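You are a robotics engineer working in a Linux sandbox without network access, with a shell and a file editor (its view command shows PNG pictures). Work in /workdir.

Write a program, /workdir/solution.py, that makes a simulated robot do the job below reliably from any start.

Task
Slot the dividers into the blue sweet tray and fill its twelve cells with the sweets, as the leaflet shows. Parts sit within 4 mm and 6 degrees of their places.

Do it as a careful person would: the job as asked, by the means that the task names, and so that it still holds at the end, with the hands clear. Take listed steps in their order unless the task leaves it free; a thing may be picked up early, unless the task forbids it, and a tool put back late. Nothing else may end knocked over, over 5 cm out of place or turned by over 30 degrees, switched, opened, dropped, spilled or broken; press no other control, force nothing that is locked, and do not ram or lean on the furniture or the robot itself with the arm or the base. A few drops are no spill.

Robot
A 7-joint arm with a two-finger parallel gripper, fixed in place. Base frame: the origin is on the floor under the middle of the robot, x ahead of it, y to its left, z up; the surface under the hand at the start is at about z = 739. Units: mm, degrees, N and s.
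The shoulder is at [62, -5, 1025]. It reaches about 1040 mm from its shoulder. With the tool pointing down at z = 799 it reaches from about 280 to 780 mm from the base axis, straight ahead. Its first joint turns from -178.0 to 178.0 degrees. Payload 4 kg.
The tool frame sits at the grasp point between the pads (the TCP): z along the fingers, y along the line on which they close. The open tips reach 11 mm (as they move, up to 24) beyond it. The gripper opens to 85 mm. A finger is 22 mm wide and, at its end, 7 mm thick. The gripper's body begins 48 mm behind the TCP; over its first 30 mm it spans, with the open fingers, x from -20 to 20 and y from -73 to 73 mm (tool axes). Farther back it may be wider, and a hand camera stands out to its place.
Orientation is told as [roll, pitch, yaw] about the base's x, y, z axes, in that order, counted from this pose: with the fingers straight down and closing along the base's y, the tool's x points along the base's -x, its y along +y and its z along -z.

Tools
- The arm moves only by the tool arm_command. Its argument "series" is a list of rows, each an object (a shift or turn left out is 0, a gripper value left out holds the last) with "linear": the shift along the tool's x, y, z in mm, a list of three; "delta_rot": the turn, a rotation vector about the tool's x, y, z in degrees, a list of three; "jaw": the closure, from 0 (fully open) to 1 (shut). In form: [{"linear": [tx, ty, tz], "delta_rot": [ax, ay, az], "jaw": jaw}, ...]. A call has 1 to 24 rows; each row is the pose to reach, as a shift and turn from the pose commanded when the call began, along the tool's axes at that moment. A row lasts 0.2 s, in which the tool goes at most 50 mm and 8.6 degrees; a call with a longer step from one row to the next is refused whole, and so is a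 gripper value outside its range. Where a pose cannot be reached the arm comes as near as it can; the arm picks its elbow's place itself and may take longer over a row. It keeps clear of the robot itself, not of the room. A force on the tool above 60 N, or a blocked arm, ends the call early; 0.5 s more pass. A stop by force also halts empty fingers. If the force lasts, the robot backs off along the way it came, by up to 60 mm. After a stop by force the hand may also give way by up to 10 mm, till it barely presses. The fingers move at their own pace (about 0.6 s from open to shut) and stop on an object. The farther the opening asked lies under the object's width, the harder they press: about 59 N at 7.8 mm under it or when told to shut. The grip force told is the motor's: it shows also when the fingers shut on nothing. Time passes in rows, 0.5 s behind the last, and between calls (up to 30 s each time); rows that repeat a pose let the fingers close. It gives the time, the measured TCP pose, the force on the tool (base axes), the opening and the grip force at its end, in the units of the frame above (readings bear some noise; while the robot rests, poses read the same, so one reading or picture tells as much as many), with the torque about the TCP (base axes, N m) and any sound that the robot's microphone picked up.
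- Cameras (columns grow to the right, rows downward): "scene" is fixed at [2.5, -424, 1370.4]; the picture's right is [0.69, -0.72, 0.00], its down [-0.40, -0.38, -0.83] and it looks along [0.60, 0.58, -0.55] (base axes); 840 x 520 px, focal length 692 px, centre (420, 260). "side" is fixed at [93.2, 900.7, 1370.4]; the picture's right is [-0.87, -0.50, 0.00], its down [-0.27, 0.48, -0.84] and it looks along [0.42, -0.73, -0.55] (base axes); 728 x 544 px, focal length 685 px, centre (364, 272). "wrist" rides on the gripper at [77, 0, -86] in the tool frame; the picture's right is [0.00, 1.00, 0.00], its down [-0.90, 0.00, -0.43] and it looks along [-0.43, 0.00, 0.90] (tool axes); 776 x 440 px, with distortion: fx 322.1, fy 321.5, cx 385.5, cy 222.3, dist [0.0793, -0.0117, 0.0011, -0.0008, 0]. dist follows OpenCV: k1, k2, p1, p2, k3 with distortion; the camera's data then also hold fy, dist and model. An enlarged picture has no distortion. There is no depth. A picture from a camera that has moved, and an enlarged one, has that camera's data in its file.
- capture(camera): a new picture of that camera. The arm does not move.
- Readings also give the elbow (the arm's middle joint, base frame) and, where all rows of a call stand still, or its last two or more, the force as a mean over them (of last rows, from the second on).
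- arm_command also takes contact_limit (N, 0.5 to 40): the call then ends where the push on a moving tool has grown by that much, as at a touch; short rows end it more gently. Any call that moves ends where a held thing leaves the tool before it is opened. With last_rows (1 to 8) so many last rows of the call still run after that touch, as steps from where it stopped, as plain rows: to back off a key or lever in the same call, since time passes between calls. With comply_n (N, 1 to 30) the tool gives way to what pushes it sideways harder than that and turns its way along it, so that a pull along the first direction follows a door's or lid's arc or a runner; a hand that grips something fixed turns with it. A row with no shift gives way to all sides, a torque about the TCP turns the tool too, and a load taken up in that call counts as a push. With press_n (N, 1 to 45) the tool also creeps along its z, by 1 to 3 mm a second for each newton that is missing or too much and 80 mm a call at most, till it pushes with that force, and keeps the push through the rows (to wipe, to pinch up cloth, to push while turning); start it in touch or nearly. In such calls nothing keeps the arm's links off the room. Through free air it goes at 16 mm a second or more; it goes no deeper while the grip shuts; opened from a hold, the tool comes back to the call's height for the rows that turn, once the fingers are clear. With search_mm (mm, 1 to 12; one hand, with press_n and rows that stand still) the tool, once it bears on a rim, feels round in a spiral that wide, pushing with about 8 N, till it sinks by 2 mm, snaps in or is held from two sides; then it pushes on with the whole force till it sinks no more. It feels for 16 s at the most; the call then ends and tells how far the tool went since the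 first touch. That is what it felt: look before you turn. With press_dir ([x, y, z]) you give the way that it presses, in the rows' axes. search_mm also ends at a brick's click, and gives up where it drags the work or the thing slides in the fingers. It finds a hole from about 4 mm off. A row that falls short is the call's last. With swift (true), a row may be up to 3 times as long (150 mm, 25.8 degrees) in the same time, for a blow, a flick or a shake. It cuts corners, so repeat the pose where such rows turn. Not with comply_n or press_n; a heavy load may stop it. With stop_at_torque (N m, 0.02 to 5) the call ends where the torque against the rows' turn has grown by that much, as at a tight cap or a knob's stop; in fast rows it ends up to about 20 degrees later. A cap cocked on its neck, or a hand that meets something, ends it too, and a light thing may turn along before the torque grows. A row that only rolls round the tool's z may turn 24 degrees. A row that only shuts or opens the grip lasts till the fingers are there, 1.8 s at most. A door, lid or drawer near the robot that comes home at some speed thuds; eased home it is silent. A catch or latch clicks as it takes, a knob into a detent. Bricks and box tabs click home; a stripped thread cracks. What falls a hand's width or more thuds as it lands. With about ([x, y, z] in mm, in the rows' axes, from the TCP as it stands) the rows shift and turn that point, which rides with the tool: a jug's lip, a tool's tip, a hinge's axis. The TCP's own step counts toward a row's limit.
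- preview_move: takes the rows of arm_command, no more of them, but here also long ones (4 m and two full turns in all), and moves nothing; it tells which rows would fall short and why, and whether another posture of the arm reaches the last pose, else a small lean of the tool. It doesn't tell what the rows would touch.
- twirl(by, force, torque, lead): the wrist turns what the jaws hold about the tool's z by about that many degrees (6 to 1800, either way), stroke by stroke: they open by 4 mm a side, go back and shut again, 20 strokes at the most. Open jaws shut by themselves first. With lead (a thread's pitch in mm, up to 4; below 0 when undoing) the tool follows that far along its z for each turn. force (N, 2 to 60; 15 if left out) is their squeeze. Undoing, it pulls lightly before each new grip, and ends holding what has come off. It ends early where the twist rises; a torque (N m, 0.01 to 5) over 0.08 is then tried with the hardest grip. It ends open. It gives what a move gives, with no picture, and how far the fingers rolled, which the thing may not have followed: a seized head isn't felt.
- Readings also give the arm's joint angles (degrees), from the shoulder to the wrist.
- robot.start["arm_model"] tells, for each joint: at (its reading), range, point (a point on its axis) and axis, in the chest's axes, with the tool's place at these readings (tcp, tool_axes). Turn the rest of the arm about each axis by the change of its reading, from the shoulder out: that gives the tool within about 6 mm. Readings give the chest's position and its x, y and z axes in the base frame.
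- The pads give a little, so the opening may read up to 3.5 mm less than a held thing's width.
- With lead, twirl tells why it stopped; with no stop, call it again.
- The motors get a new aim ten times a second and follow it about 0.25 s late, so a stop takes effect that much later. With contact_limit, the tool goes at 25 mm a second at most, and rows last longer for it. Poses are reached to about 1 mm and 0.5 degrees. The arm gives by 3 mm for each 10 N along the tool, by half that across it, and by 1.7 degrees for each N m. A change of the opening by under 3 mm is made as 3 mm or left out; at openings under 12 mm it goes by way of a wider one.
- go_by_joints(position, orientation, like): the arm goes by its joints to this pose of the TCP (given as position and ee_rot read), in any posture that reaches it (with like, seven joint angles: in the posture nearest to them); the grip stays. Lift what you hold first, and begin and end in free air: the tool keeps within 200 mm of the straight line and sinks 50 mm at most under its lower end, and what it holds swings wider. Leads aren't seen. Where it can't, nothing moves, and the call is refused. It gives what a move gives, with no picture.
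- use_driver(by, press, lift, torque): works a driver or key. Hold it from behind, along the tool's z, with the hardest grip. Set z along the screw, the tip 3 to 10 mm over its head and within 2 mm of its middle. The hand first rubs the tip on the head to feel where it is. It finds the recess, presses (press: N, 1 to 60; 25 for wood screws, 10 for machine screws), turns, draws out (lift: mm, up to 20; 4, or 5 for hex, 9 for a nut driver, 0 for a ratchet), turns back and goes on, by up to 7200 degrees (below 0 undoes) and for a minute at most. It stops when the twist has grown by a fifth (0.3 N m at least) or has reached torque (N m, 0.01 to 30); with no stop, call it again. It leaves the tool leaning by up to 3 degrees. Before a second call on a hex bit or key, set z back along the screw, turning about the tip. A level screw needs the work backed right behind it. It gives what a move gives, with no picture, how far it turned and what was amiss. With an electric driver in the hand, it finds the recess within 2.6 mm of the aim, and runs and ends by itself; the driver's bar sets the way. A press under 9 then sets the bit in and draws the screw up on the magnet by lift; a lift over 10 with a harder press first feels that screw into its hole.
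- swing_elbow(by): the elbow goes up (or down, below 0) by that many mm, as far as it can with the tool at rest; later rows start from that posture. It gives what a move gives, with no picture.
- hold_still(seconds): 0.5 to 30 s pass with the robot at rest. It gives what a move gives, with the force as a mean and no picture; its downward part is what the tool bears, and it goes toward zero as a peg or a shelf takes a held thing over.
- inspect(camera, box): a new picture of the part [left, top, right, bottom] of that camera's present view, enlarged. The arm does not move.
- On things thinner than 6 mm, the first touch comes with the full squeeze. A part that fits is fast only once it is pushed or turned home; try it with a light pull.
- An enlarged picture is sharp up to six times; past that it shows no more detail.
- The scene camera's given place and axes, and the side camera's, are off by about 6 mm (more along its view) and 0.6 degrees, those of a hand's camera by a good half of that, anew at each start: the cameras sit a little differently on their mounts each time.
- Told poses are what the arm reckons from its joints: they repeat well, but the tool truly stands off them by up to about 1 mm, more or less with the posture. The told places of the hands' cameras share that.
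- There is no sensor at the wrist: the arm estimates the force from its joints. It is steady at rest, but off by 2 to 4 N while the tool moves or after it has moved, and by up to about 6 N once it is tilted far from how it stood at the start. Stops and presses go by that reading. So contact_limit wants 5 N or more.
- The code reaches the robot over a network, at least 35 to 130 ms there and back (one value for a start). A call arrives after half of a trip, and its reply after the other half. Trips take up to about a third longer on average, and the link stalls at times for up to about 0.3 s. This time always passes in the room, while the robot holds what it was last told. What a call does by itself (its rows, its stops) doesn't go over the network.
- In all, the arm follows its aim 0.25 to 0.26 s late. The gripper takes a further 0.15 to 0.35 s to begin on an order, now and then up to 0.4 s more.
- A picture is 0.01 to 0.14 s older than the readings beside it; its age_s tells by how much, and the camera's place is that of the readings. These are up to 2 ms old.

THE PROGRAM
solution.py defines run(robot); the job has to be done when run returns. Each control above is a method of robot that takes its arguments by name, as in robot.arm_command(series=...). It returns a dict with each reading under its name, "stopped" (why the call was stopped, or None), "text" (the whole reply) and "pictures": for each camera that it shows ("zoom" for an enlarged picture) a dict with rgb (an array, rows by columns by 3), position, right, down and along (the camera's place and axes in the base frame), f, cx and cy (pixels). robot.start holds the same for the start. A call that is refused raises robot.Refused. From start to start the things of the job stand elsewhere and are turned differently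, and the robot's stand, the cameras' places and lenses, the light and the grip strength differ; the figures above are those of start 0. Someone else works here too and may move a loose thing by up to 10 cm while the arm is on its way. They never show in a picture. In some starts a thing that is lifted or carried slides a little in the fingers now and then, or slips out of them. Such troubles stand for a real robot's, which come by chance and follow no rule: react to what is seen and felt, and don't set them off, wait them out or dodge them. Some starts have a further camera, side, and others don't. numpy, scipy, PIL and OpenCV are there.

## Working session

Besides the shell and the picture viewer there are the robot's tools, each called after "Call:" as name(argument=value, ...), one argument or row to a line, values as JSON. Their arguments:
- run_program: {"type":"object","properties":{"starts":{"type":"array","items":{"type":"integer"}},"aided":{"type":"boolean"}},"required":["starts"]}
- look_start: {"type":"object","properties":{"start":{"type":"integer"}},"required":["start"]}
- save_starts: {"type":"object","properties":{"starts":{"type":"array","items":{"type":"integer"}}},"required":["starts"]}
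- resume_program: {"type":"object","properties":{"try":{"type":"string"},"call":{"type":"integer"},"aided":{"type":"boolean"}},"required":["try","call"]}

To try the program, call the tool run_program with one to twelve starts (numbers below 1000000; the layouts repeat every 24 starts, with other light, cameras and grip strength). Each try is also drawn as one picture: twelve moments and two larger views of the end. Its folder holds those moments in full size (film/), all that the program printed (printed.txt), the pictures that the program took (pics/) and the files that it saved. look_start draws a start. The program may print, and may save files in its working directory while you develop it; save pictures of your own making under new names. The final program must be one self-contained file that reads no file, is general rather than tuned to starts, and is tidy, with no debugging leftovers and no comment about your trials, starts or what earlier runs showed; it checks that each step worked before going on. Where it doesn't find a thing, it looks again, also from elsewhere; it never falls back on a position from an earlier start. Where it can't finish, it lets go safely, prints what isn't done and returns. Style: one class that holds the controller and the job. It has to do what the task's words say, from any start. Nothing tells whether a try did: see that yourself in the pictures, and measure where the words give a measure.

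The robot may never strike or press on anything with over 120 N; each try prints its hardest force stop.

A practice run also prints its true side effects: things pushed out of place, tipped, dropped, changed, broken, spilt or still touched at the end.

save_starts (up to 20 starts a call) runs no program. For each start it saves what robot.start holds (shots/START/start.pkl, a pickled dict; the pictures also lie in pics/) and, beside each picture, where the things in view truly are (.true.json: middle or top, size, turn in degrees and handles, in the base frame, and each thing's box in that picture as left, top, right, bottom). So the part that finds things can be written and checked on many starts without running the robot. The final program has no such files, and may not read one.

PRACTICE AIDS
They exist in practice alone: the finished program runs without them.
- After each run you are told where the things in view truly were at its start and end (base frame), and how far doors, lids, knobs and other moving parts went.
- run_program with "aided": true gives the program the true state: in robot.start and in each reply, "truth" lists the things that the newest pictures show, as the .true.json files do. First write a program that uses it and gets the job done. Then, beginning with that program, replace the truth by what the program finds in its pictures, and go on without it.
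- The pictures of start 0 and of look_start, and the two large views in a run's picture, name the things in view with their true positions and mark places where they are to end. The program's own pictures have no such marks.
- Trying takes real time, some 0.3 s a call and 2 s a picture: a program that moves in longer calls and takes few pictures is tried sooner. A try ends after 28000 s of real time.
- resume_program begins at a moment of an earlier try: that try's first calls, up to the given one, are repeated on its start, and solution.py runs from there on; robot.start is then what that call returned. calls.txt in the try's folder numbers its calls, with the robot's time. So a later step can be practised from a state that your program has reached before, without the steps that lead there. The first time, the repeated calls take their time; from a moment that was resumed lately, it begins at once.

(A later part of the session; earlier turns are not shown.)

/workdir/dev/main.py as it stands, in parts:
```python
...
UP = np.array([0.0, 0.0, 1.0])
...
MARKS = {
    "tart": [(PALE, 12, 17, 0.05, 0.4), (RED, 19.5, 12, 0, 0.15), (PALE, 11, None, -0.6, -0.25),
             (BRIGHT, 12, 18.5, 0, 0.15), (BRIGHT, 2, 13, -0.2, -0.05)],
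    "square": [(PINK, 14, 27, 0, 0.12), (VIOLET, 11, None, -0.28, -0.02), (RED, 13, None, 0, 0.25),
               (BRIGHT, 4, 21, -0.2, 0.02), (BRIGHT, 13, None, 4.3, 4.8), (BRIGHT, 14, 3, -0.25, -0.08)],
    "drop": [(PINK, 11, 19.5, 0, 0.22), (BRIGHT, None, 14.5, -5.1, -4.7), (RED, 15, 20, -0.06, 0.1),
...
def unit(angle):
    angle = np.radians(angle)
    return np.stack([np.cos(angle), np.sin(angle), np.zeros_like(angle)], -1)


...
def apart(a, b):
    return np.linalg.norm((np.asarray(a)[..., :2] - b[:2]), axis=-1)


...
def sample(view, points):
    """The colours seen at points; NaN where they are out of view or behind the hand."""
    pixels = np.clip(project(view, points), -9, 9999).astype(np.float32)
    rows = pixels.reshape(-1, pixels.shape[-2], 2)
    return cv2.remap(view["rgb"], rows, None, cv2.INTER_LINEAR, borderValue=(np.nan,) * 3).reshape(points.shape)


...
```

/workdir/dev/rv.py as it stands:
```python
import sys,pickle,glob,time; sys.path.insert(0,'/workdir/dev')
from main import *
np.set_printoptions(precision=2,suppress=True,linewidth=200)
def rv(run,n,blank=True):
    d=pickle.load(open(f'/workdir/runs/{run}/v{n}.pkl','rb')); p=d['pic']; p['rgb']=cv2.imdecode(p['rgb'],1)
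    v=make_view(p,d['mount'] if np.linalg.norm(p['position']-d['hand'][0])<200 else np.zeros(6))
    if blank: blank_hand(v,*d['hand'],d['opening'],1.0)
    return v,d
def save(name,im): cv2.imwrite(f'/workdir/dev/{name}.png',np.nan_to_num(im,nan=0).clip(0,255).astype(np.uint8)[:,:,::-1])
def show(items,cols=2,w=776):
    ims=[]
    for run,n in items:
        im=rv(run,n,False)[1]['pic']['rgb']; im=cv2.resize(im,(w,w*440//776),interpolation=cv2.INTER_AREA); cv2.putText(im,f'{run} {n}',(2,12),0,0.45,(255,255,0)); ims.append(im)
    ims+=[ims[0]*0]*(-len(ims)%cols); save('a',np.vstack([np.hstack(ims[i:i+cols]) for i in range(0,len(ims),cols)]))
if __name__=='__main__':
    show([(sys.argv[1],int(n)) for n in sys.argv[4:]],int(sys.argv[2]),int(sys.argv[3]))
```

View /workdir/runs/019_start8/film.png

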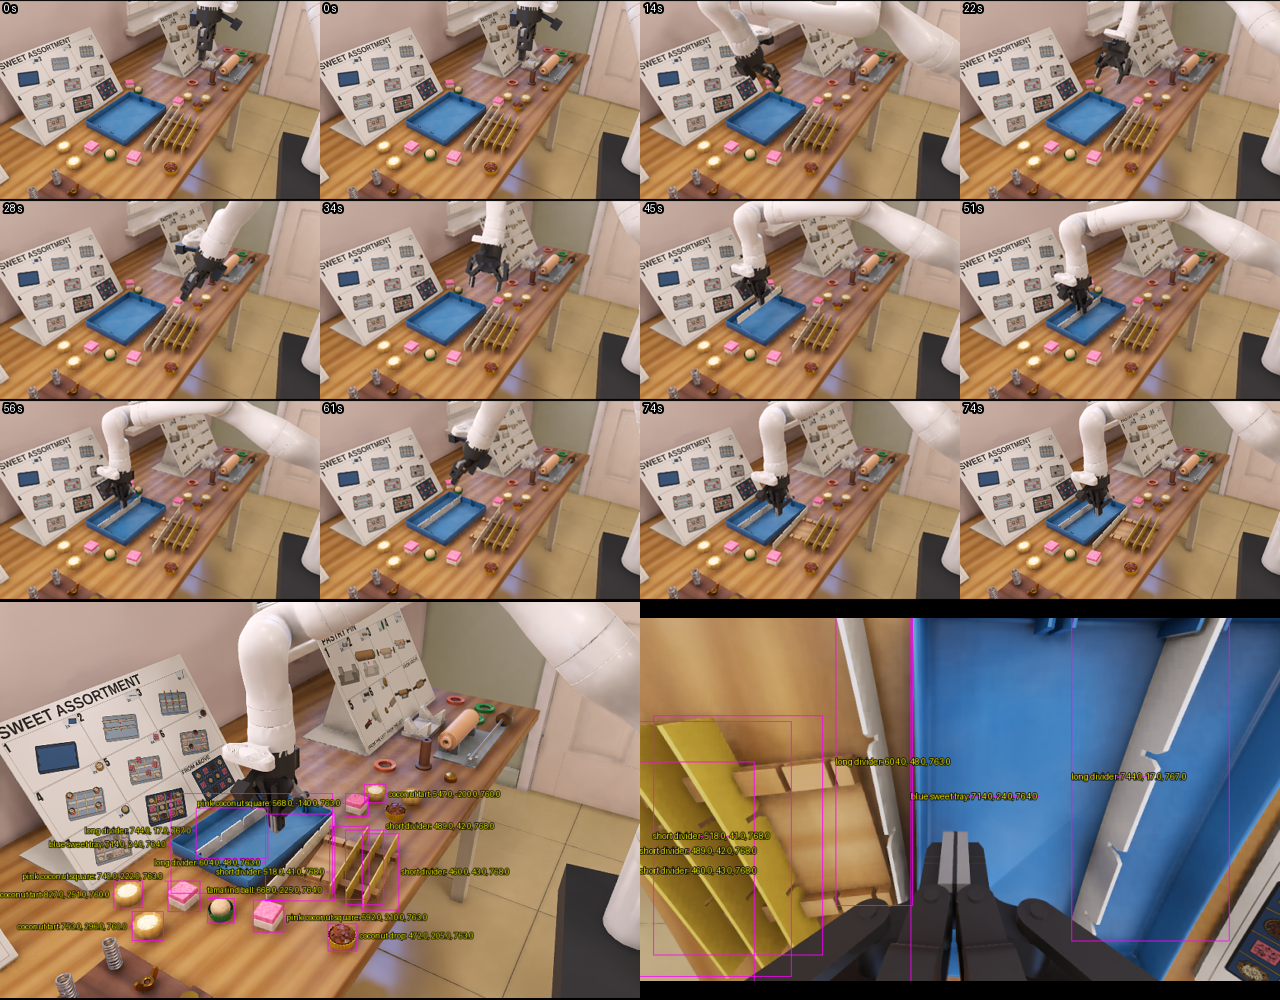

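View /workdir/runs/019_start6/film.png

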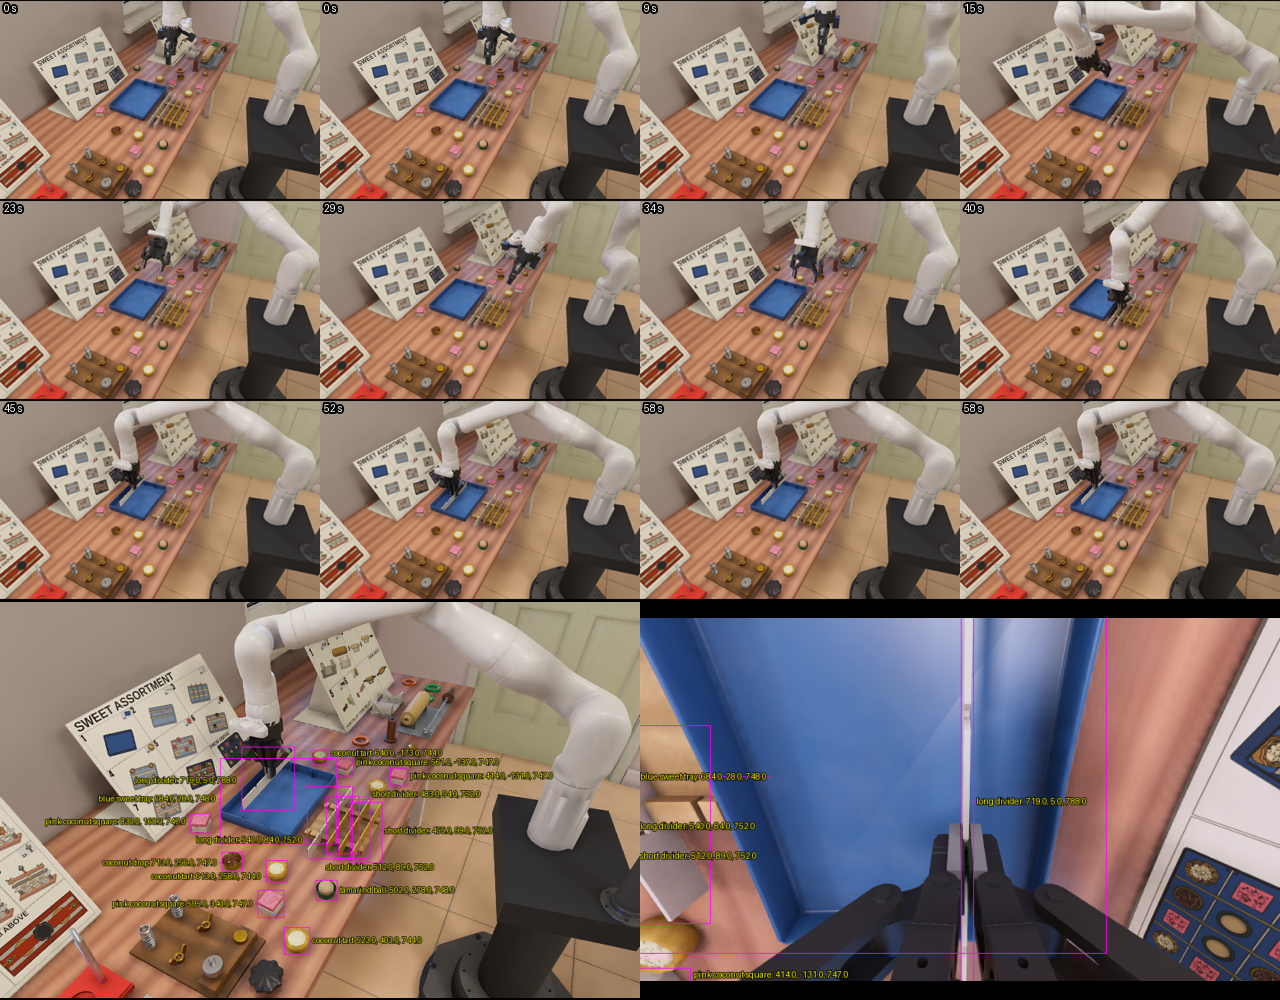

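```bash
cd /workdir && cat runs/019_start6/printed.txt | head -c 2500; tail -8 runs/019_start6/calls.txt | cut -c1-200
```

```text
ine 39, in g
    try: r=f(*a,**k)
           ~^^^^^^^^
  File "/workdir/dev/main.py", line 816, in slot_divider
    raise RuntimeError("a divider is not seated")
RuntimeError: a divider is not seated

real 60 cpu 3
22 44.0 s capture
23 45.3 s arm_command
24 49.9 s arm_command
25 51.9 s arm_command
26 53.4 s arm_command
27 55.0 s arm_command
28 56.9 s arm_command
29 57.8 s arm_command
```

```bash
cd /workdir; dev/L 019 5 768 786; echo; dev/L 019 5 815 830; echo; dev/L 019 9 284 298; echo; dev/L 019 4 560 592; echo; dev/L 019 4 1125 1142; echo;  dev/L 019 11 680 700
```

```text
 < well_placed True [-1.1 -0.5] ball (-0.5 0) TRUE ([-1.6 -0.8 4.] 0 -16.0)
 < settle True
< fill None
> fill ball (0.5 0)
 > choose_sweet ball (0.5 0)
 > tries_at {ball [452.1 -179.7 738.] 0}
 < tries_at 0
 #334 arm 24 [389. -150.3 849.8] F [-0.3 -1.2 0.2] op 84.8 0 j [-30 22 -7 123 5 30 -5] 
 #335 arm 3 [389.8 -151. 850.6] F [-1. -1.5 0.2] op 84.8 0 j [-31 21 -7 123 5 30 -5] 
 #336 cap
 < measure ([451.5 -180.2 738.] 0) off [0.3 -0.6 0.]
 < choose_sweet {ball [451.5 -180.2 738.] 0}
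 > take_sweet {ball [451.5 -180.2 738.] 0} (0.5 0)
 < plan_grasp [449.9 -179.3 771.3 -30. 5.] room 34.5 turn -5.3
 #337 arm 7 [449.7 -179.3 801.3] F [2.7 -0.1 1.1] op 50.0 0 j [-27 33 -3 113 5 27 -10] 
 #338 arm 8 [449.1 -179.7 771.1] F [0.1 -1.8 2.] op 50.0 0 j [-26 37 -3 115 6 22 -11] 
 #339 cap
 < measure ([451.1 -180. 738.] 0) off [-0.3 0.2 0.]
 #340 arm 1 [449.1 -179.6 771.3] F [0.1 -1.9 2.1] op 39.2 7.9 j [-26 37 -3 115 6 22 -11] 

 #367 arm 3 [437.4 357.1 999.6] F [0.3 -0.9 0.5] op 84.8 0.1 j [39 26 -11 82 13 65 -50] 
 #368 cap
 < survey None 1 ((ball [287 -239])) 13320
 > choose_sweet ball (0.5 0)
 > tries_at {ball [452.6 -180.3 738.] 0}
 < tries_at 1
 #369 arm 19 [390.2 -151.4 851.8] F [0.4 -0.6 -0.2] op 84.8 0.1 j [-23 21 1 123 0 30 1] 
 #370 cap
 < measure ([452.2 -181. 738.] 0) off [0.5 -0.7 0.]
 < choose_sweet {ball [452.2 -181. 738.] 0}
 > take_sweet {ball [452.2 -181. 738.] 0} (0.5 0)
 < plan_grasp [450.6 -180.1 771.3 -30. 5.] room 33.9 turn -5.25
 #371 arm 7 [450.7 -180.3 801.9] F [-0.4 0.6 2.2] op 50.0 0.1 j [-22 33 3 113 -2 28 -2] 
 #372 arm 8 [450.5 -180. 771.4] F [1.2 -0.2 0.6] op 50.0 0.2 j [-22 37 2 114 -3 22 -2] 
 #373 cap
 < measure ([451.8 -180.7 738.] 0) off [-0.4 0.3 0.]

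 > tries_at {tart [567.8 105.9 743.1] 0}
 < tries_at 0
 > tries_at {tart [670.3 587. 743.1] 0}
 < tries_at 0
 > tries_at {tart [770. 157.6 743.1] 0}
 < tries_at 0
 #145 arm 11 [737.7 150.3 837.5] F [1. -1.8 0.] op 85.0 0.1 j [11 47 -2 79 2 27 -1] 
 #146 cap
 < measure ([770.4 158.8 743.1] 0) off [-0.6 0.1 0.]
 < choose_sweet {tart [770.4 158.8 743.1] 0}
 > take_sweet {tart [770.4 158.8 743.1] 0} (1.5 1)
 < plan_grasp [767.3 159.6 777.2 -15. 10.] room 12.5 turn -27.7
 #147 arm 10 [767. 159.5 806.4] F [0.1 -2.6 0.6] op 54.2 0.1 j [17 64 9 44 -3 63 -27] 
 #148 arm 7 [767.2 159.4 776.6] F [2.2 -1.5 0.5] op 54.2 0 j [17 66 8 45 -3 60 -27] 
 #149 cap

 HELD pink coconut square [-1.8 -0.1 33.9] tilt 2 yaw 0.366
 < measure ([616.3 371.4 775.] 26.4) off [2.9 1.2 0.]
 < holding True load [0.9 0. 44.1] nom [-2.1 0. 43.8]
 < track_tray True [655.6 289.5 733.4 27.7] err [0.6 -0.5 -0.6 -0.3]
 #265 arm 2 [609. 368. 815.4] F [-0.7 0.4 -0.4] op 34.7 10.5 j [46 58 31 59 -29 63 9] 
 #266 arm 8 [609.6 368.9 786.5] F [0. 0.1 4.1] op 34.7 10.3 j [46 60 30 60 -30 60 10] 
 #267 cap
 HELD pink coconut square [-2.1 -0.6 34.5] tilt 2 yaw 0.304
 < measure ([613.5 371.2 742.6] 26.6) off [-0.1 -0.1 0.]
 < holding True load [0.8 0. 44.1] nom [-2.1 0. 43.8]
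 #268 arm 1 [609.5 368.7 786.3] F [1. 0.6 -0.9] op 39.1 0 j [46 60 30 60 -30 60 10] 
 #269 arm 4 [608.4 368.9 806.2] F [-0.5 -0.4 0.4] op 39.7 0.1 j [47 59 30 60 -29 62 9] 
 < put_sweet True
 > settle square (-1.5 0)
 #270 arm 6 [567.2 346.6 834.3] F [-1.5 0.9 -1.7] op 85.2 0.1 j [52 45 29 86 -30 40 15] 
 #271 cap
 < track_tray True [655.8 288.9 733.4 27.7] err [0.8 -1.1 -0.6 -0.3]
 < measure ([610.2 370.6 736.9] 28.2) off [4. -1.4 0.]
 < well_placed False [-1.9 -2.4] square (-1.5 0) TRUE ([-1.6 -2.6 3.] 0 0)
 > nudge square [610.2 370.6 736.9] [613.2 370. 736.9]
 #272 arm 13 [610. 370.4 806.7] F [-0.7 -0.2 -0.1] op 18.0 0 j [40 61 18 49 -17 70 53] 
 #273 arm 12 [610.8 370.6 789.3] F [-2.2 0.2 2.4] op 18.0 0.1 j [40 62 17 50 -17 68 53] 
 #274 arm 3 [612.6 371.1 789.4] F [-2.7 1.4 3.6] op 18.0 0 j [40 63 17 49 -17 69 53] 
 #275 arm 4 [613.2 369.5 806.5] F [-0.2 -1.1 -0.9] op 18.0 0 j [39 62 17 49 -16 71 53] 
 < nudge None
 #276 arm 9 [606.6 336.5 827.1] F [-0.5 1.8 1.7] op 85.2 0.1 j [22 48 1 80 -33 42 80] 
 #277 cap
 < track_tray True [655.6 288.6 733.4 27.6] err [0.6 -1.4 -0.6 -0.4]
 < settle False
 > survey

 < track_tray True [654.6 288.2 733.4 28.1] err [0.6 -0.8 -0.6 0.1]
 #601 arm 2 [613.4 231.7 815.1] F [-1.3 0.9 0.8] op 34.7 10.3 j [39 48 32 83 -35 47 32] 
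 #602 arm 8 [612.9 231. 783.8] F [-0.5 0. 0.3] op 34.7 10.0 j [38 51 30 85 -36 43 33] 
 #603 cap
 HELD pink coconut square [-2.4 -0.7 29.8] tilt 0 yaw -0.114
 < measure ([615.7 232.6 739.6] 28.1) off [0.5 0.3 0.]
 < holding True load [-4.5 0. 44.1] nom [-4.4 0. 44.1]
 #604 arm 1 [612.9 231.1 784.] F [-0.6 -0.1 0.4] op 39.7 0 j [38 51 30 85 -36 43 33] 
 #605 arm 4 [612.9 231.5 807.8] F [0.1 -0.6 -1.5] op 39.7 0.1 j [39 49 31 84 -35 46 32] 
 < put_sweet True
 > settle square (0.5 -1)
 #606 arm 6 [568.6 208. 835.4] F [0.3 -1. -1.8] op 85.2 0.1 j [40 39 30 100 -38 35 39] 
 #607 cap
 < track_tray True [654.8 288. 733.4 28.1] err [0.8 -1. -0.6 0.1]
 < settle False
 > survey

 HELD pink coconut square [-2.5 0.1 30.2] tilt 0 yaw -0.419
 < measure ([468.2 368.4 787.] 39.1) off [-0.1 -0.1 0.]
 < holding True load [-4.6 0. 44.1] nom [-4.4 0. 44.1]
 < track_tray True [496.1 431.3 745.5 39.4] err [0.1 0.3 -0.5 0.4]
 #318 arm 2 [466.1 366.8 827.1] F [0.3 -1. -2.6] op 34.8 14.2 j [46 39 7 94 -7 36 3] 
 #319 arm 8 [465.5 366.8 795.6] F [0.3 -1.2 -1.3] op 34.8 13.9 j [46 42 6 96 -7 31 3] 
 #320 cap
 HELD pink coconut square [-2. -0.1 30.7] tilt 0 yaw -0.376
 < measure ([467.6 368.6 751.4] 39.4) off [-0.3 -0.3 0.]
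 < holding True load [-4.9 -0. 44.] nom [-4.4 0. 44.1]
 #321 arm 1 [465.7 367. 796.] F [0.3 -1.1 -0.9] op 39.2 0 j [46 42 6 96 -7 31 3] 
 #322 arm 4 [466.1 367.2 819.8] F [0.1 -1.2 -1.7] op 39.2 0.1 j [46 40 7 95 -7 35 3] 
 < put_sweet True
 > settle square (0.5 -1)
 #323 arm 6 [428. 336.4 847.7] F [1.5 -1.5 -2.1] op 85.2 0.1 j [48 30 7 109 -6 25 2] 
 #324 cap
 < track_tray True [496. 431.2 745.5 39.4] err [0. 0.2 -0.5 0.4]
 < settle False
 > survey
```

```bash
cd /workdir && dev/L 019 5 786 790 260; dev/L 019 5 831 835 260; dev/L 019 9 299 304 260; cd dev; python -c "
from rv import *
show([('019_start4',277),('019_start4',607),('019_start11',324),('019_start4',263)],2,776)
"
```

```text
 #340 arm 1 [449.1 -179.6 771.3] F [0.1 -1.9 2.1] op 39.2 7.9 j [-26 37 -3 115 6 22 -11] 
 #341 arm 6 [450.4 -179.1 778.3] F [0.1 -1.5 0.8] op 39.2 13.1 j [-26 36 -3 114 6 23 -11] STOP stopped in row 1: the held thing left the too
 < take_sweet False
 #342 arm 1 [450.4 -179.2 778.2] F [0.4 -1.5 0.5] op 50.0 0.1 j [-26 36 -3 114 6 23 -11] 
 #343 arm 5 [450. -179.5 809.6] F [0.8 -0.2 -0.1] op 50.0 0.1 j [-27 32 -3 113 5 28 -10] 
 #374 arm 1 [450.6 -180.1 771.8] F [1.1 -0.2 0.7] op 39.2 41.6 j [-22 37 2 114 -3 22 -2] 
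 #375 arm 6 [450.4 -180.1 790.9] F [2.1 -1. -0.5] op 42.4 3 j [-22 35 3 114 -2 25 -2] STOP stopped in row 3: the held thing left the too
 < take_sweet False
 #376 arm 1 [450.5 -180.3 791.2] F [1.7 -1.2 0.] op 49.6 0 j [-22 35 3 114 -2 25 -2] 
 #377 arm 3 [450. -180.2 810.1] F [1.5 -1.1 -0.9] op 49.6 0.1 j [-22 32 3 113 -2 29 -2] 
 < measure ([770.1 158.7 743.1] 0) off [-0.3 -0.1 0.]
 #150 arm 1 [767.4 159.5 777.6] F [1.9 -1.4 1.7] op 39.2 1.5 j [17 65 8 45 -3 60 -27] 
 #151 arm 6 [767.3 159.9 819.1] F [1.3 -2.5 0.5] op 44.4 2.9 j [17 63 9 42 -3 65 -28] STOP stopped in row 6: the held thing left the too
 < take_sweet False
 #152 arm 1 [767.2 159.9 818.9] F [1.2 -2.5 0.6] op 50.4 0 j [17 63 9 42 -3 65 -28] 
 > surveyTraceback (most recent call last):
  File "<string>", line 3, in <module>
    show([('019_start4',277),('019_start4',607),('019_start11',324),('019_start4',263)],2,776)
    ~~~~^^^^^^^^^^^^^^^^^^^^^^^^^^^^^^^^^^^^^^^^^^^^^^^^^^^^^^^^^^^^^^^^^^^^^^^^^^^^^^^^^^^^^^
  File "/workdir/dev/rv.py", line 13, in show
    im=rv(run,n,False)[1]['pic']['rgb']; im=cv2.resize(im,(w,w*440//776),interpolation=cv2.INTER_AREA); cv2.putText(im,f'{run} {n}',(2,12),0,0.45,(255,255,0)); ims.append(im)
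       ~~^^^^^^^^^^^^^
  File "/workdir/dev/rv.py", line 5, in rv
    d=pickle.load(open(f'/workdir/runs/{run}/v{n}.pkl','rb')); p=d['pic']; p['rgb']=cv2.imdecode(p['rgb'],1)
                  ~~~~^^^^^^^^^^^^^^^^^^^^^^^^^^^^^^^^^^^^^^
FileNotFoundError: [Errno 2] No such file or directory: '/workdir/runs/019_start4/v263.pkl'
```

View /workdir/dev/a.png

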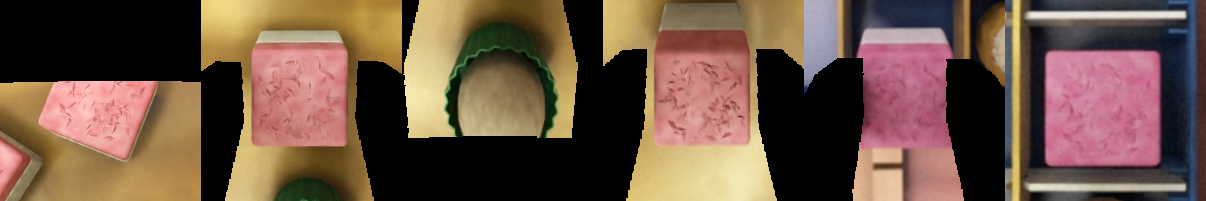

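```bash
cd /workdir/dev; python -c "
from rv import *
show([('019_start4',277),('019_start4',607),('019_start11',324),('019_start5',373)],2,700)
"; cat gr.py; python gr.py 019 'ball' | cut -c1-250; cat ../solution.py
```

```text
import sys,re,glob
# grasp records: start kind lean | z before, closings (dz op force), lift (dz op force)
for d in sorted(glob.glob(f'/workdir/runs/{sys.argv[1]}_start*'),key=lambda s:int(s.split('start')[-1])):
    on=False
    for i,l in enumerate(open(d+'/log.txt'),1):
        if '> take_sweet' in l: on=re.search(sys.argv[2],l); o=[d.split('start')[-1],str(i),re.sub(r'\.\d* +| *\[ *',' ',re.search(r'\{\w+ \[ *\S+ +\S+ ',l)[0][1:])]; A=[]
        elif on and '< plan_grasp' in l: o.append('L'+re.search(r'(\S+) *\]',l)[1])
        elif on and ' arm ' in l: m=re.search(r'arm (\d+) t (\S+) \[(.*?)\].*op (\S+) (\S+) .*?\](.*)',l); A.append((m[1],float(m[3].split()[2]),m[4],m[5],'!' if 'STOP' in m[6] else ''))
        elif on and '< take_sweet' in l:
            k=next((j for j,a in enumerate(A) if a[0]=='1' and j>1),len(A)-1); z=A[k-1][1]; on=False
            if len(sys.argv)<4 or 'True' not in l: print(*o,*[f'{a[1]-z:.0f}:{a[2]}/{a[3]}{a[4]}' for a in A[k:k+3]],l.split()[-1][0])
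0 702 ball 643 406  L10. 0:39.6/7.8 42:39.6/7.9 T
0 745 ball 783 -73  L10. 0:39.6/6.6 43:39.6/6.6 T
1 705 ball 612 33  L10. 0:39.9/11.2 43:39.9/11.3 T
1 748 ball 619 487  L10. 0:39.7/10.1 42:39.7/10.0 T
2 801 ball 599 276  L10. 0:39.5/5.8 42:39.5/5.2 T
2 844 ball 456 -241  L5. -0:40.0/7 42:40.0/6.6 T
3 1098 ball 749 304  L10. 0:39.5/8.3 43:39.5/8 T
3 1141 ball 783 -138  L10. 0:39.5/8.9 42:39.5/8.3 T
4 1461 ball 411 422  L10. 0:39.7/10.8 42:39.7/10.9 T
4 1504 ball 504 63  L5. 0:39.7/8.9 43:39.7/9.4 T
5 736 ball 708 443  L15. 0:39.6/17.5 43:39.6/5.9 T
5 780 ball 451 -180  L5. 0:39.2/7.9 7:39.2/13.1! F
5 825 ball 452 -181  L5. 0:39.2/41.6 20:42.4/3! F
5 870 ball 452 -181  L5. 0:39.2/5 41:39.2/4.3 T
7 837 ball 670 528  L20. 0:39.5/9.7 42:39.5/9.8 T
7 880 ball 615 77  L10. 0:39.5/9.6 42:37.2/0! F
7 924 ball 617 76  L10. 1:38.8/8 43:38.8/7.5 T
9 763 ball 567 477  L10. 0:39.9/4.2 43:39.9/4 T
9 806 ball 462 9  L0. -29:50.4/0.2 F
9 851 ball 462 9  L0. 0:39.5/4.6 42:39.5/4.5 T
10 754 ball 339 548  L10. 0:39.2/1.9 42:39.2/2.6 T
10 801 ball 548 72  L5. 0:39.6/4.5 43:39.6/4.3 T
11 1009 ball 269 459  L5. 0:39.6/5.6 43:39.6/7.2 T
11 1052 ball 540 47  L5. 0:40.0/6.2 43:40.0/6.5 T
import sys; sys.path.insert(0,'/workdir/dev')
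def body(j):
    import numpy as np
    from dbg import say, shifted, UP, apart
    j.calibrate(); out=open('exp.txt','w')
    T=[t for t in j.robot.start['truth'] if 'tart' in t['name']]
    for t,scheme in zip(T,([45,42,39],[46.5,43.5,40.5,37.5],[44.5,41])):
        s={'kind':'tart','foot':np.r_[t['centre'][:2],j.tray[2]],'turn':0.}; j.sweets=[s]
        j.choose_sweet('tart',(-1.5,-1)); pose=j.plan_grasp(s,(-1.5,-1)); j.travel(shifted(pose,30*UP),54); j.move(pose,stride=5); j.look()
        print(scheme,file=out)
        for k in range(5):
            o=[]
            def rec(): r=j.reading; o.append(f"{r['opening']}/{r['grasp_force']}"+'!'*bool(r['stopped']))
            for w in scheme:
                j.opening=w; j.reading=j.robot.arm_command(series=[{'jaw':1-w/85}]); rec()
                if j.reading['stopped']: j.arrived(j.pose)
            j.move(shifted(pose,8*UP),stride=10); o.append('up'); rec()
            j.reading=j.robot.hold_still(seconds=3); rec()
            o+=[str(round(x['foot_top_z'][0]-j.tray[2])) for x in j.reading.get('truth',[]) if apart(x['centre'],s['foot'])<20]
            j.move(pose,stride=5); j.grip(54); print(' ',*o,file=out,flush=True)
        j.rise(60)
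def run(robot):
    import dbg; dbg.go(robot,body,False)
```

View /workdir/dev/a.png

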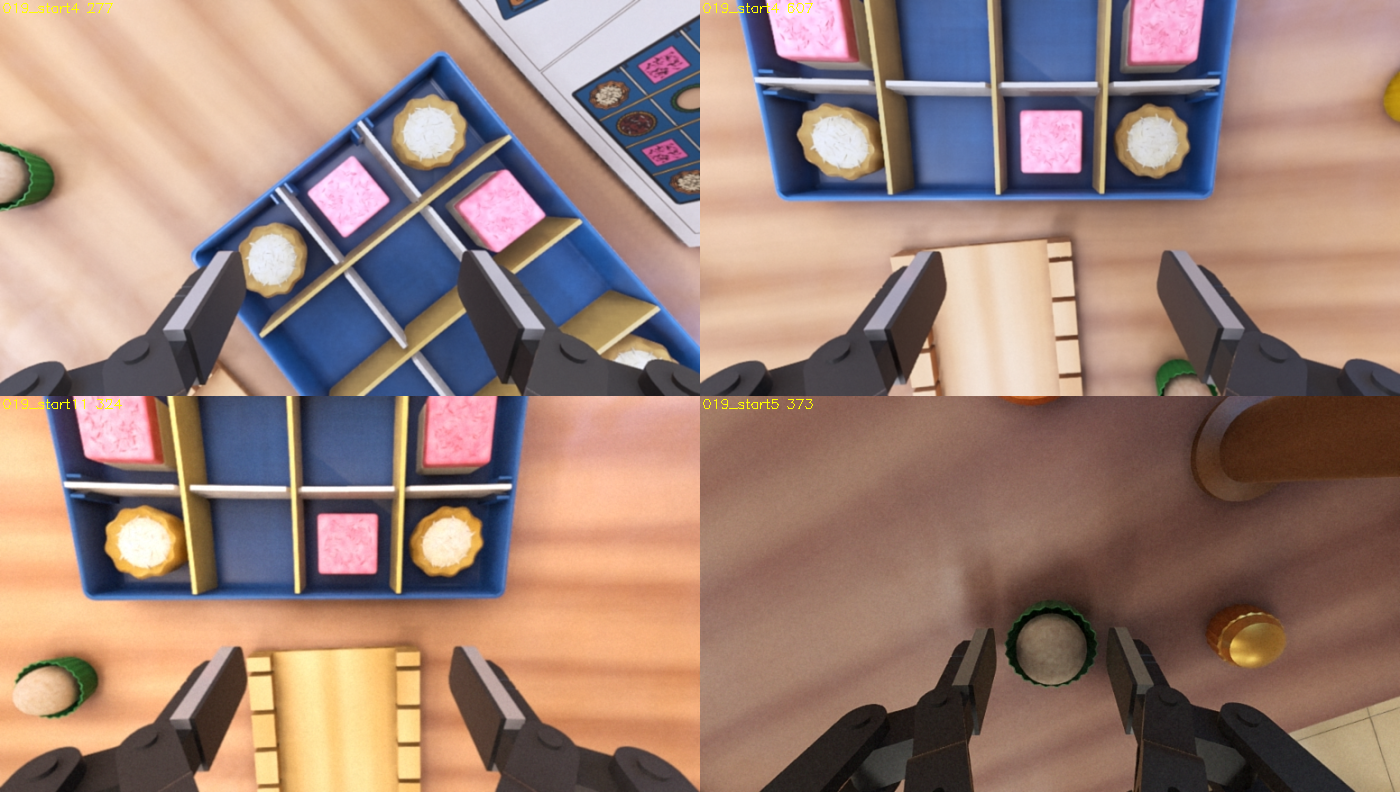

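```bash
cd /workdir; for s in 11 4 3; do cat runs/020_start$s/exp.txt; done; python dev/gr.py 019 'tart' | awk '{print $1,$7,$8,$9}' | paste -sd'|' | fold -w 220
```

```text
[45, 42, 39]
  45.2/0.1 42.4/0.6 38.4/0.7 up 38.4/0.8 38.4/0.8 7
  45.2/0.0 42.4/0.4 38.4/1.2 up 38.8/0.5 38.8/0.3 7
  45.6/0.0 42.8/0.2 38.8/0.0! up 38.8/0.1 38.8/0.3 8
  44.8/0.1 41.6/0.1 38.8/0.1 up 38.8/0.3 38.8/0.5 8
  44.8/0.0 42.0/0.0 38.8/0.2 up 38.8/0.3 38.8/0.2 8
[46.5, 43.5, 40.5, 37.5]
  46.8/0.0 44.0/0.1 38.8/1.1 38.8/1.0 up 38.4/0.5 38.4/0.4 7
  46.4/0.1 43.6/0.0 40.4/0.6 38.0/1.4 up 38.0/0.7 38.0/0.9 7
  46.8/0.0 43.6/0.1 40.8/1.2 37.6/0.0! up 38.0/0.1 38.0/0.3 8
  46.8/0.1 43.6/0.0 40.8/0.1 38.0/0.8 up 38.0/0.2 38.0/0.4 8
  46.8/0.0 44.0/0.1 40.8/0.0 29.6/5.0 up 38.4/0.1! 38.4/0.0 0
[44.5, 41]
  44.4/0.0 40.0/0.2 up 40.8/0.3! 40.8/0.4 6
  44.8/0.1 40.8/0.4 up 40.8/0.6 40.8/0.4 7
  44.8/0.0 40.8/0.7 up 40.8/0.5 40.8/0.8 8
  44.8/0.0 40.8/0.1 up 40.8/0.7 40.8/0.1 8
  44.8/0.0 41.2/0.2 up 41.2/0.2 41.2/0.8 8
[45, 42, 39]
  45.3/0.1 42.5/0.3 38.4/1.1 up 38.4/0.8 38.4/0.4 8
  45.3/0.0 40.0/0.4 40.0/0.7 up 40.0/0.4 40.0/0.0 7
  45.3/0.0 42.5/0.7 39.1/1.2 up 39.1/0.0! 39.1/0.2 8
  45.3/0.0 42.5/0.4 38.8/1.6 up 38.4/0.4 38.4/0.4 7
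  45.3/0.0 40.3/0.6 39.1/1.0 up 39.1/0.3! 39.1/0.4 7
[46.5, 43.5, 40.5, 37.5]
  46.5/0.1 43.1/0.1 40.3/0.1 37.5/0.8 up 37.5/1.1 37.5/0.5 7
  46.5/0.0 43.1/0.1 40.3/0.2 37.5/0.9 up 37.5/0.9 37.5/0.5 7
  46.5/0.1 43.7/0.0 40.9/0.1 38.1/1.1 up 38.1/0.3 38.1/0.5 7
  46.8/0.2 43.7/0.0 40.9/0.5 37.2/0.7 up 37.2/0.6 37.2/0.7 7
  46.8/0.0 44.0/0.0 38.8/0.6 38.8/1.1 up 38.4/0.8 38.4/0.4 7
[44.5, 41]
  44.3/0.1 41.2/0.1! up 41.5/0.1! 41.5/0.6 7
  44.3/0.0 41.5/0.8 up 41.5/0.5 41.5/0.4 8
  44.3/0.0 41.5/0.3 up 41.5/0.6 41.5/0.5 8
  44.3/0.0 39.1/1.0 up 39.1/0.2 39.1/0.4 7
  45.0/0.1 41.2/0.7 up 41.2/0.1 41.2/0.7 7
[45, 42, 39]
  45.2/0.0 42.4/0.7 39.1/1.2 up 38.8/1.9 38.8/1.8 7
  45.6/0.1 42.8/0.5 39.1/1.7 up 39.1/1.8 39.1/1.3 6
  44.8/0.0 42.0/0.3 39.5/1.3 up 39.5/1.6 39.5/0.6 7
  45.2/0.1 42.4/0.0 38.8/2.1 up 38.8/1.7 38.8/1.2 7
  45.6/0.1 42.4/0.1 39.1/2.3 up 39.1/1.5 39.1/1.1 7
[46.5, 43.5, 40.5, 37.5]
  46.4/0.1 43.5/0.2 40.9/1.0 37.6/2.6 up 37.6/2.4 37.6/3.3 7
  46.7/0.1 44.1/0.0 40.5/1.6 38.0/2.5 up 38.0/3.0 38.0/2.5 7
  46.4/0.1 43.5/0.2 40.1/1.1 37.6/2.9 up 37.6/2.3 37.6/2.4 7
  47.1/0.0 44.1/0.1 40.9/1.7 38.4/2.7 up 38.0/2.8 38.4/2.0 7
  46.7/0.1 43.5/0.5 40.5/1.4 38.0/2.2 up 38.0/2.0 38.0/2.4 6
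[44.5, 41]
  44.5/0.2 41.6/0.5 up 41.6/0.4 41.6/0.2 7
  44.5/0.1 41.6/0.3 up 41.6/0.4 41.6/0.6 8
  44.5/0.0 41.6/0.8 up 41.6/0.7 41.6/0.7 7
  44.5/0.2 41.6/0.7 up 41.6/0.7 41.6/0.1 8
  44.5/0.1 40.9/0.8 up 40.9/0.3 40.9/0.6 7
0 1:38.9/1.8 42:39.1/1.6 T|0 0:38.9/1.9 43:38.9/2.4 T|0 1:39.1/1.6 42:38.9/1.7 T|0 1:37.2/4.6 42:37.2/4.1 T|1 0:37.6/0.2! 0:37.6/0.8 43:38.0/0.1|1 1:38.0/0! 1:38.0/0.1 42:38.0/0.4|1 1:38.0/0.7 43:38.0/0.5 T|1 0:38.0/0.9 
42:38.4/0.4 T|2 0:38.4/0.5 7:38.4/0.6! F|2 0:38.9/1 42:38.4/0.3 T|2 1:36.1/26.0 25:37.5/0! F|2 1:37.2/4.6 42:36.4/1.4 T|2 0:38.4/0.3 43:38.4/0.2 T|2 0:36.4/2.2 42:36.1/0.4 T|3 1:37.2/2.9 43:37.2/2.6 T|3 1:36.9/3 42:37.2/
2.6 T|3 1:37.2/3.6 42:37.2/3.2 T|3 2:30.4/10.2 8:39.5/0! F|3 0:38.4/0.1 42:38.4/0.1 F|3 0:38.4/0 42:38.4/0 F|3 0:38.4/0.1 43:38.4/0.2 F|3 0:38.4/0 42:38.4/0 F|3 0:38.4/0 42:38.4/0 F|3 0:38.4/0 42:38.4/0.1 F|3 0:38.4/0 42
:38.4/0.1 F|4 0:38.4/0.7 42:38.4/0.7 T|4 1:38.4/0.6 42:38.4/0 T|4 0:38.4/0! 1:38.8/0.1 43:38.8/0.2|4 -29:54.2/0.1 F |4 0:38.4/0.6! 0:38.8/0.1 42:38.8/0.4|5 0:40.4/4.7 42:40.4/5.1 T|5 0:40.4/5.3 42:40.4/5.5 T|5 1:40.4/5.6
 43:40.4/5.8 T|5 1:40.0/4.7 43:40.0/4.5 T|7 -19:54.3/0! F |7 1:40.5/8.7 42:40.5/8.4 T|7 0:40.1/7.1 42:40.1/6.8 T|7 0:40.5/9 42:40.5/8.8 T|7 -29:54.0/0 F |7 1:40.5/8.8 42:40.5/8.9 T|9 1:38.8/1.3 42:38.8/1.2 T|9 1:39.2/1.5
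 42:44.4/2.9! F|9 0:39.2/1.6 41:38.5/1.2 T|9 1:39.5/1.9 42:39.2/1.5 T|9 1:39.9/2.7 43:38.8/1.9 T|10 1:38.4/2.2 43:38.0/1.5 T|10 -0:38.8/1.4! -0:38.8/1 42:38.8/0.5|10 1:39.6/4.4 31:38.4/0.1! F|10 1:48.0/0! 1:39.2/2.5 42:3
8.4/1.3|10 1:39.2/2.9 43:38.4/1 T|11 0:38.4/0.1! 0:38.4/0 43:38.4/0.2|11 1:32.0/18.9 17:38.4/0.1! F|11 2:32.4/22.0 20:38.0/0.1! F|11 0:38.4/0.9 42:38.4/0.8 T|11 0:38.4/1 42:38.4/0 T|11 0:38.4/0.5 43:38.4/0.3 T
```

```bash
cd /workdir; python dev/ev.py 019 11 | cut -c1-900; dev/L 019 11 738 760 230 | grep -v cap; cat dev/slide.py; python dev/slide.py 019 | head -30
```

```text
start11 take_p |24 p0.06 |24 p0.06 |18 p-0.1 |18 p0.26 |18 p0.26 survey |ta LEFT[take_swe]@243 T(-0.9,-0.3) |ta LEFT[take_swe]@296 nottaken@297 survey LEFT[take_swe]@345 nottaken@346 survey T(0.1,1.2) |ta T |ta T(0.1,1.) |sq T(-0.8,0.4 y0) |sq T(-1.,0.2 y0) |sq T(0.2,0.4 y1) |sq empty@699 survey gone@727 survey SHORT[survey]@747 SHORT[survey]@748 take_p gone@760 survey SHORT[survey]@780 SHORT[survey]@781 take_p gone@793 survey gone@821 survey SHORT[survey]@841 SHORT[survey]@842 take_p gone@854 survey gone@882 survey SHORT[survey]@902 SHORT[survey]@903 take_p SHORT[take_pos]@905 SHORT[survey]@907 SHORT[survey]@908 take_p FAIL@912 |dr T |dr T(-0.,-0.5) |ba T(0.,-0.5) |ba T(-0.,0.5)
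 #359 arm 3 [606.3 198.1 990.9] F [1.5 -0.7 -2.7] op 85.2 0.1 j [33 23 29 100 -47 38 63] 
 #361 arm 14 [358.3 570.8 992.] F [1.6 -0.6 -2.4] op 85.2 0.1 j [100 36 51 87 -25 37 -8] 
 #363 arm 3 [323.7 613.3 990.8] F [2.4 -0.5 -2.2] op 85.2 0 j [103 41 52 80 -24 42 -14] 
 #365 arm 3 [289.3 584.7 991.4] F [2.2 -0.9 -3.2] op 85.2 0.1 j [110 37 55 88 -21 38 -17] 
 #367 arm 7 [283.5 576.6 992.4] F [1.6 -1.3 -3.] op 85.2 0.1 j [111 36 55 89 -21 40 -17] SHORT out of reach, approached as far as the arm can: row 1 (row 1: the arm would meet the robot's body; short by 24.0 mm and 3.0 degrees)
 #368 arm 6 [283.5 576.5 992.5] F [1.6 -1.1 -2.9] op 85.2 0.1 j [111 36 55 89 -21 40 -17] SHORT out of reach, approached as far as the arm can: row 1 (row 1: the arm would meet the robot's body; short by 29.0 mm and 0.0 degrees)
 > take_posture 75.1
 #369 go_ 0 [171. 415.4 1045.9] F [-0.2 -1.2 -1.4] op 85.2 0.1 j [73 17 -1 86 0 76 0] 
 < take_posture None
 #370 arm 8 [170.3 416.5 1007.5] F [0.1 -1.3 -0.6] op 85.2 0.2 j [82 13 3 99 6 59 -42] 
 #372 arm 3 [134.9 459.3 1006.6] F [-0.1 -1.7 -1.9] op 85.2 0.1 j [87 18 2 92 7 62 -48] 
 #374 arm 3 [171. 487.8 1006.9] F [0.5 -0.6 -1.9] op 85.2 0 j [83 22 2 86 6 64 -43] 
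 < survey None 4 ((ball [323 -209]) (ball [-167 -157]) (drop [-286 -184]) (drop [287 76])) 11136
 > choose_sweet square (0.5 -1)
 < choose_sweet None
import sys,re,glob,numpy as np
for d in sorted(glob.glob(f'/workdir/runs/{sys.argv[1]}_start*')):
    prev=None
    for i,l in enumerate(open(d+'/log.txt'),1):
        if '> take_' in l: prev=None; div='divider' in l
        m=re.search(r'HELD ([a-z ]+) \[(.*)\] tilt (\S+) yaw (\S+)',l)
        if m and ('divider' in m[1])==div:
            p=np.array(m[2].split(),float)
            if prev is not None and np.abs(p-prev).max()>1.8 or (float(m[3])>2 and (prev is None or (p!=prev).any())) or div and (abs(p[2]-21)>1.5): print(d[-7:],i,m[1],prev,p,m[3],m[4])
            prev=p
_start2 142 short divider None [-0.6  0.4 18.8] 0 0.456
_start2 444 coconut tart None [-2.6  1.  24.7] 8 14.0
_start2 451 coconut tart [-2.6  1.  24.7] [-3.7  0.2 25.2] 8 14.3
_start2 459 coconut tart [-3.7  0.2 25.2] [-2.6 -0.1 24.8] 8 14.4
_start4 72 long divider None [-0.2  0.  19.4] 0 -0.315
_start7 37 long divider None [-2.6  1.  18.5] 0 -0.436
_start7 72 long divider None [-1.1  1.2 18.5] 0 -0.509
_start7 142 short divider None [ 0.4  0.7 18.6] 0 0.432
_start7 177 short divider None [ 0.6  0.8 19.2] 0 0.474
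_start9 43 long divider None [ 0.6 -0.5 19.1] 0 -0.192
_start9 183 short divider None [-0.4 -0.7 19.3] 0 -0.0603
```

```bash
cd /workdir/dev; cat idx.py t_m.py; cat > t_mk.py <<'E'
from rv import *
import re
# marks at true positions in settle views
rows={}
for d in sorted(glob.glob('/workdir/runs/019_start*')):
    L=open(d+'/log.txt').read().split('\n'); cur=None
    for l in L:
        m=re.search(r'> settle (\w+) \((\S+) (\S+)\)',l)
        if m: cur=(m[1],float(m[2]),float(m[3]))
        m=re.search(r'#(\d+) capture',l)
        if m and cur:
            v,dd=rv(d.split('/')[-1],int(m[1])); t=dd['tray']; p=t[:3]+61*cur[1]*unit(t[3]-90)+61*cur[2]*unit(t[3])+23.5*UP
            T=[x for x in dd['truth'] if cur[0] in x['name'] and apart(x['centre'],p)<15]
            if T:
                p[:2]=T[0]['centre'][:2]; o=[]
                for colour,r,r2,lo,hi in MARKS[cur[0]]:
                    ring=lambda r:0 if r is None else np.log(sample(v,(p+r*unit(np.arange(0,360,22.5)))[None])[0]+8)@np.float32(colour)
                    o.append((np.sort(ring(r)-ring(r2))[1:6].mean()-lo)/(hi-lo))
                rows.setdefault(cur[0],[]).append(o)
            cur=None
for k,o in rows.items(): print(k,len(o)); print(np.sort(o,0)[:5])
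E
python t_mk.py
```

```text
# index of (run,n,kind,foot,yaw,context) for all sweets near the camera in kept plain views
from rv import *
import os,re
KIND={'coconut tart':'tart','coconut drop':'drop','pink coconut square':'square','tamarind ball':'ball'}
out=[]
for run in sorted(os.path.basename(r) for a in sys.argv[1:] for r in glob.glob(f'/workdir/runs/{a}_start*')):
    for n in sorted(int(m) for m in re.findall(r'#(\d+) capture wrist',open(f'/workdir/runs/{run}/log.txt').read())):
        d=pickle.load(open(f'/workdir/runs/{run}/v{n}.pkl','rb'))
        if not d['mount'].any() or not d['truth']: continue
        p,R=d['hand']
        for t in d['truth']:
            c=np.array(t['centre'])
            if t['name'] in KIND and np.linalg.norm(c-p)<95 and t['tilt']<8 and abs((c-p)@R[:,1])<20:
                z=t['foot_top_z'][0]-d['tray'][2]
                ctx='held' if d['load'] is not None and np.linalg.norm(c-p)<35 else 'bottom' if np.linalg.norm(c-p)<35 else 'placed' if apart(c,d['tray'])<125 else 'hover'
                if d['load'] is not None and ctx!='held': continue
                out.append((run,n,KIND[t['name']],np.r_[c[:2],t['foot_top_z'][0]],t['yaw'],ctx))
pickle.dump(out,open('/workdir/data/idx.pkl','wb'))
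import collections; print(sorted(collections.Counter((o[2],o[5]) for o in out).items()))
from rv import *
import main,os
if not os.path.exists('/workdir/data/crops.pkl') or 'new' in sys.argv:
    C=[]
    for run,n,k,foot,yaw,ctx in pickle.load(open('/workdir/data/idx.pkl','rb')):
        v,d=rv(run,n); u=project(v,foot+20*UP).astype(int); x0,y0=max(u[0]-150,0),max(u[1]-150,0)
        v['rgb']=v['rgb'][y0:u[1]+150,x0:u[0]+150].astype(np.float16); v['centre']=v['centre']-[x0,y0]
        if ctx!='held' and foot[2]-d['tray'][2]>6: continue
        if ctx!='held': foot[2]=d['tray'][2]+(TRAY_FLOOR if ctx=='placed' else 0)
        C.append((run,n,k,foot,yaw,ctx,v,bearing(d['hand'][1][:,0])))
    pickle.dump(C,open('/workdir/data/crops.pkl','wb'))
C=pickle.load(open('/workdir/data/crops.pkl','rb'))
for c in C: c[6]['rgb']=c[6]['rgb'].astype(np.float32)
def test(kinds,off=2):
    rng=np.random.default_rng(0)
    for kind in kinds:
        for ctx in('hover','bottom','held','placed'):
            R=[]
            for run,n,k,foot,yaw,c,v,h in C:
                if k!=kind or c!=ctx: continue
                top=foot+OUTLINES[k][2]*UP; g=top+off*unit(rng.uniform(0,360))
                p,s,r,t=fit_square(v,g) if k=='square' else fit_round(v,g,k)
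                e=v['eye']-top; R.append([(p-top)@unit(h),(p-top)@unit(h+90),s,r,wrap(t-yaw,90)*(k=='square'),e@unit(h)/e[2]])
            R=np.array(R); print(kind,ctx,len(R),'med',np.median(R,0)[:5],'max',np.abs(R-np.median(R,0)).max(0)[:5],'slope',np.polyfit(R[:,5],R[:,0],1)[0].round(1))
if __name__=='__main__': test(MARKS)
tart 29
[[0.81 0.82 0.88 1.5  1.26]
 [0.88 0.87 0.93 1.65 1.27]
 [0.95 0.92 1.05 1.73 1.32]
 [0.99 0.94 1.07 1.8  1.33]
 [0.99 0.99 1.12 1.85 1.33]]
square 46
[[-0.16  1.02  0.55  1.23  1.27  0.87]
 [-0.12  1.04  0.56  1.23  1.36  0.99]
 [-0.12  1.05  0.56  1.27  1.41  0.99]
 [-0.09  1.06  0.61  1.31  1.41  1.  ]
 [-0.07  1.12  0.64  1.34  1.44  1.01]]
drop 10
[[0.67 1.24 1.21 1.41 1.45 1.45]
 [0.9  1.31 1.35 2.02 1.67 1.46]
 [0.97 1.52 1.82 2.05 1.7  1.58]
 [1.02 1.75 1.82 2.11 1.72 1.65]
 [1.28 1.79 1.84 2.57 1.75 1.94]]
ball 20
[[0.97 1.23 1.3  1.53]
 [1.24 1.5  1.74 1.56]
 [1.28 2.27 1.78 1.56]
 [1.35 2.32 1.86 1.64]
 [1.85 2.5  2.26 1.75]]
```

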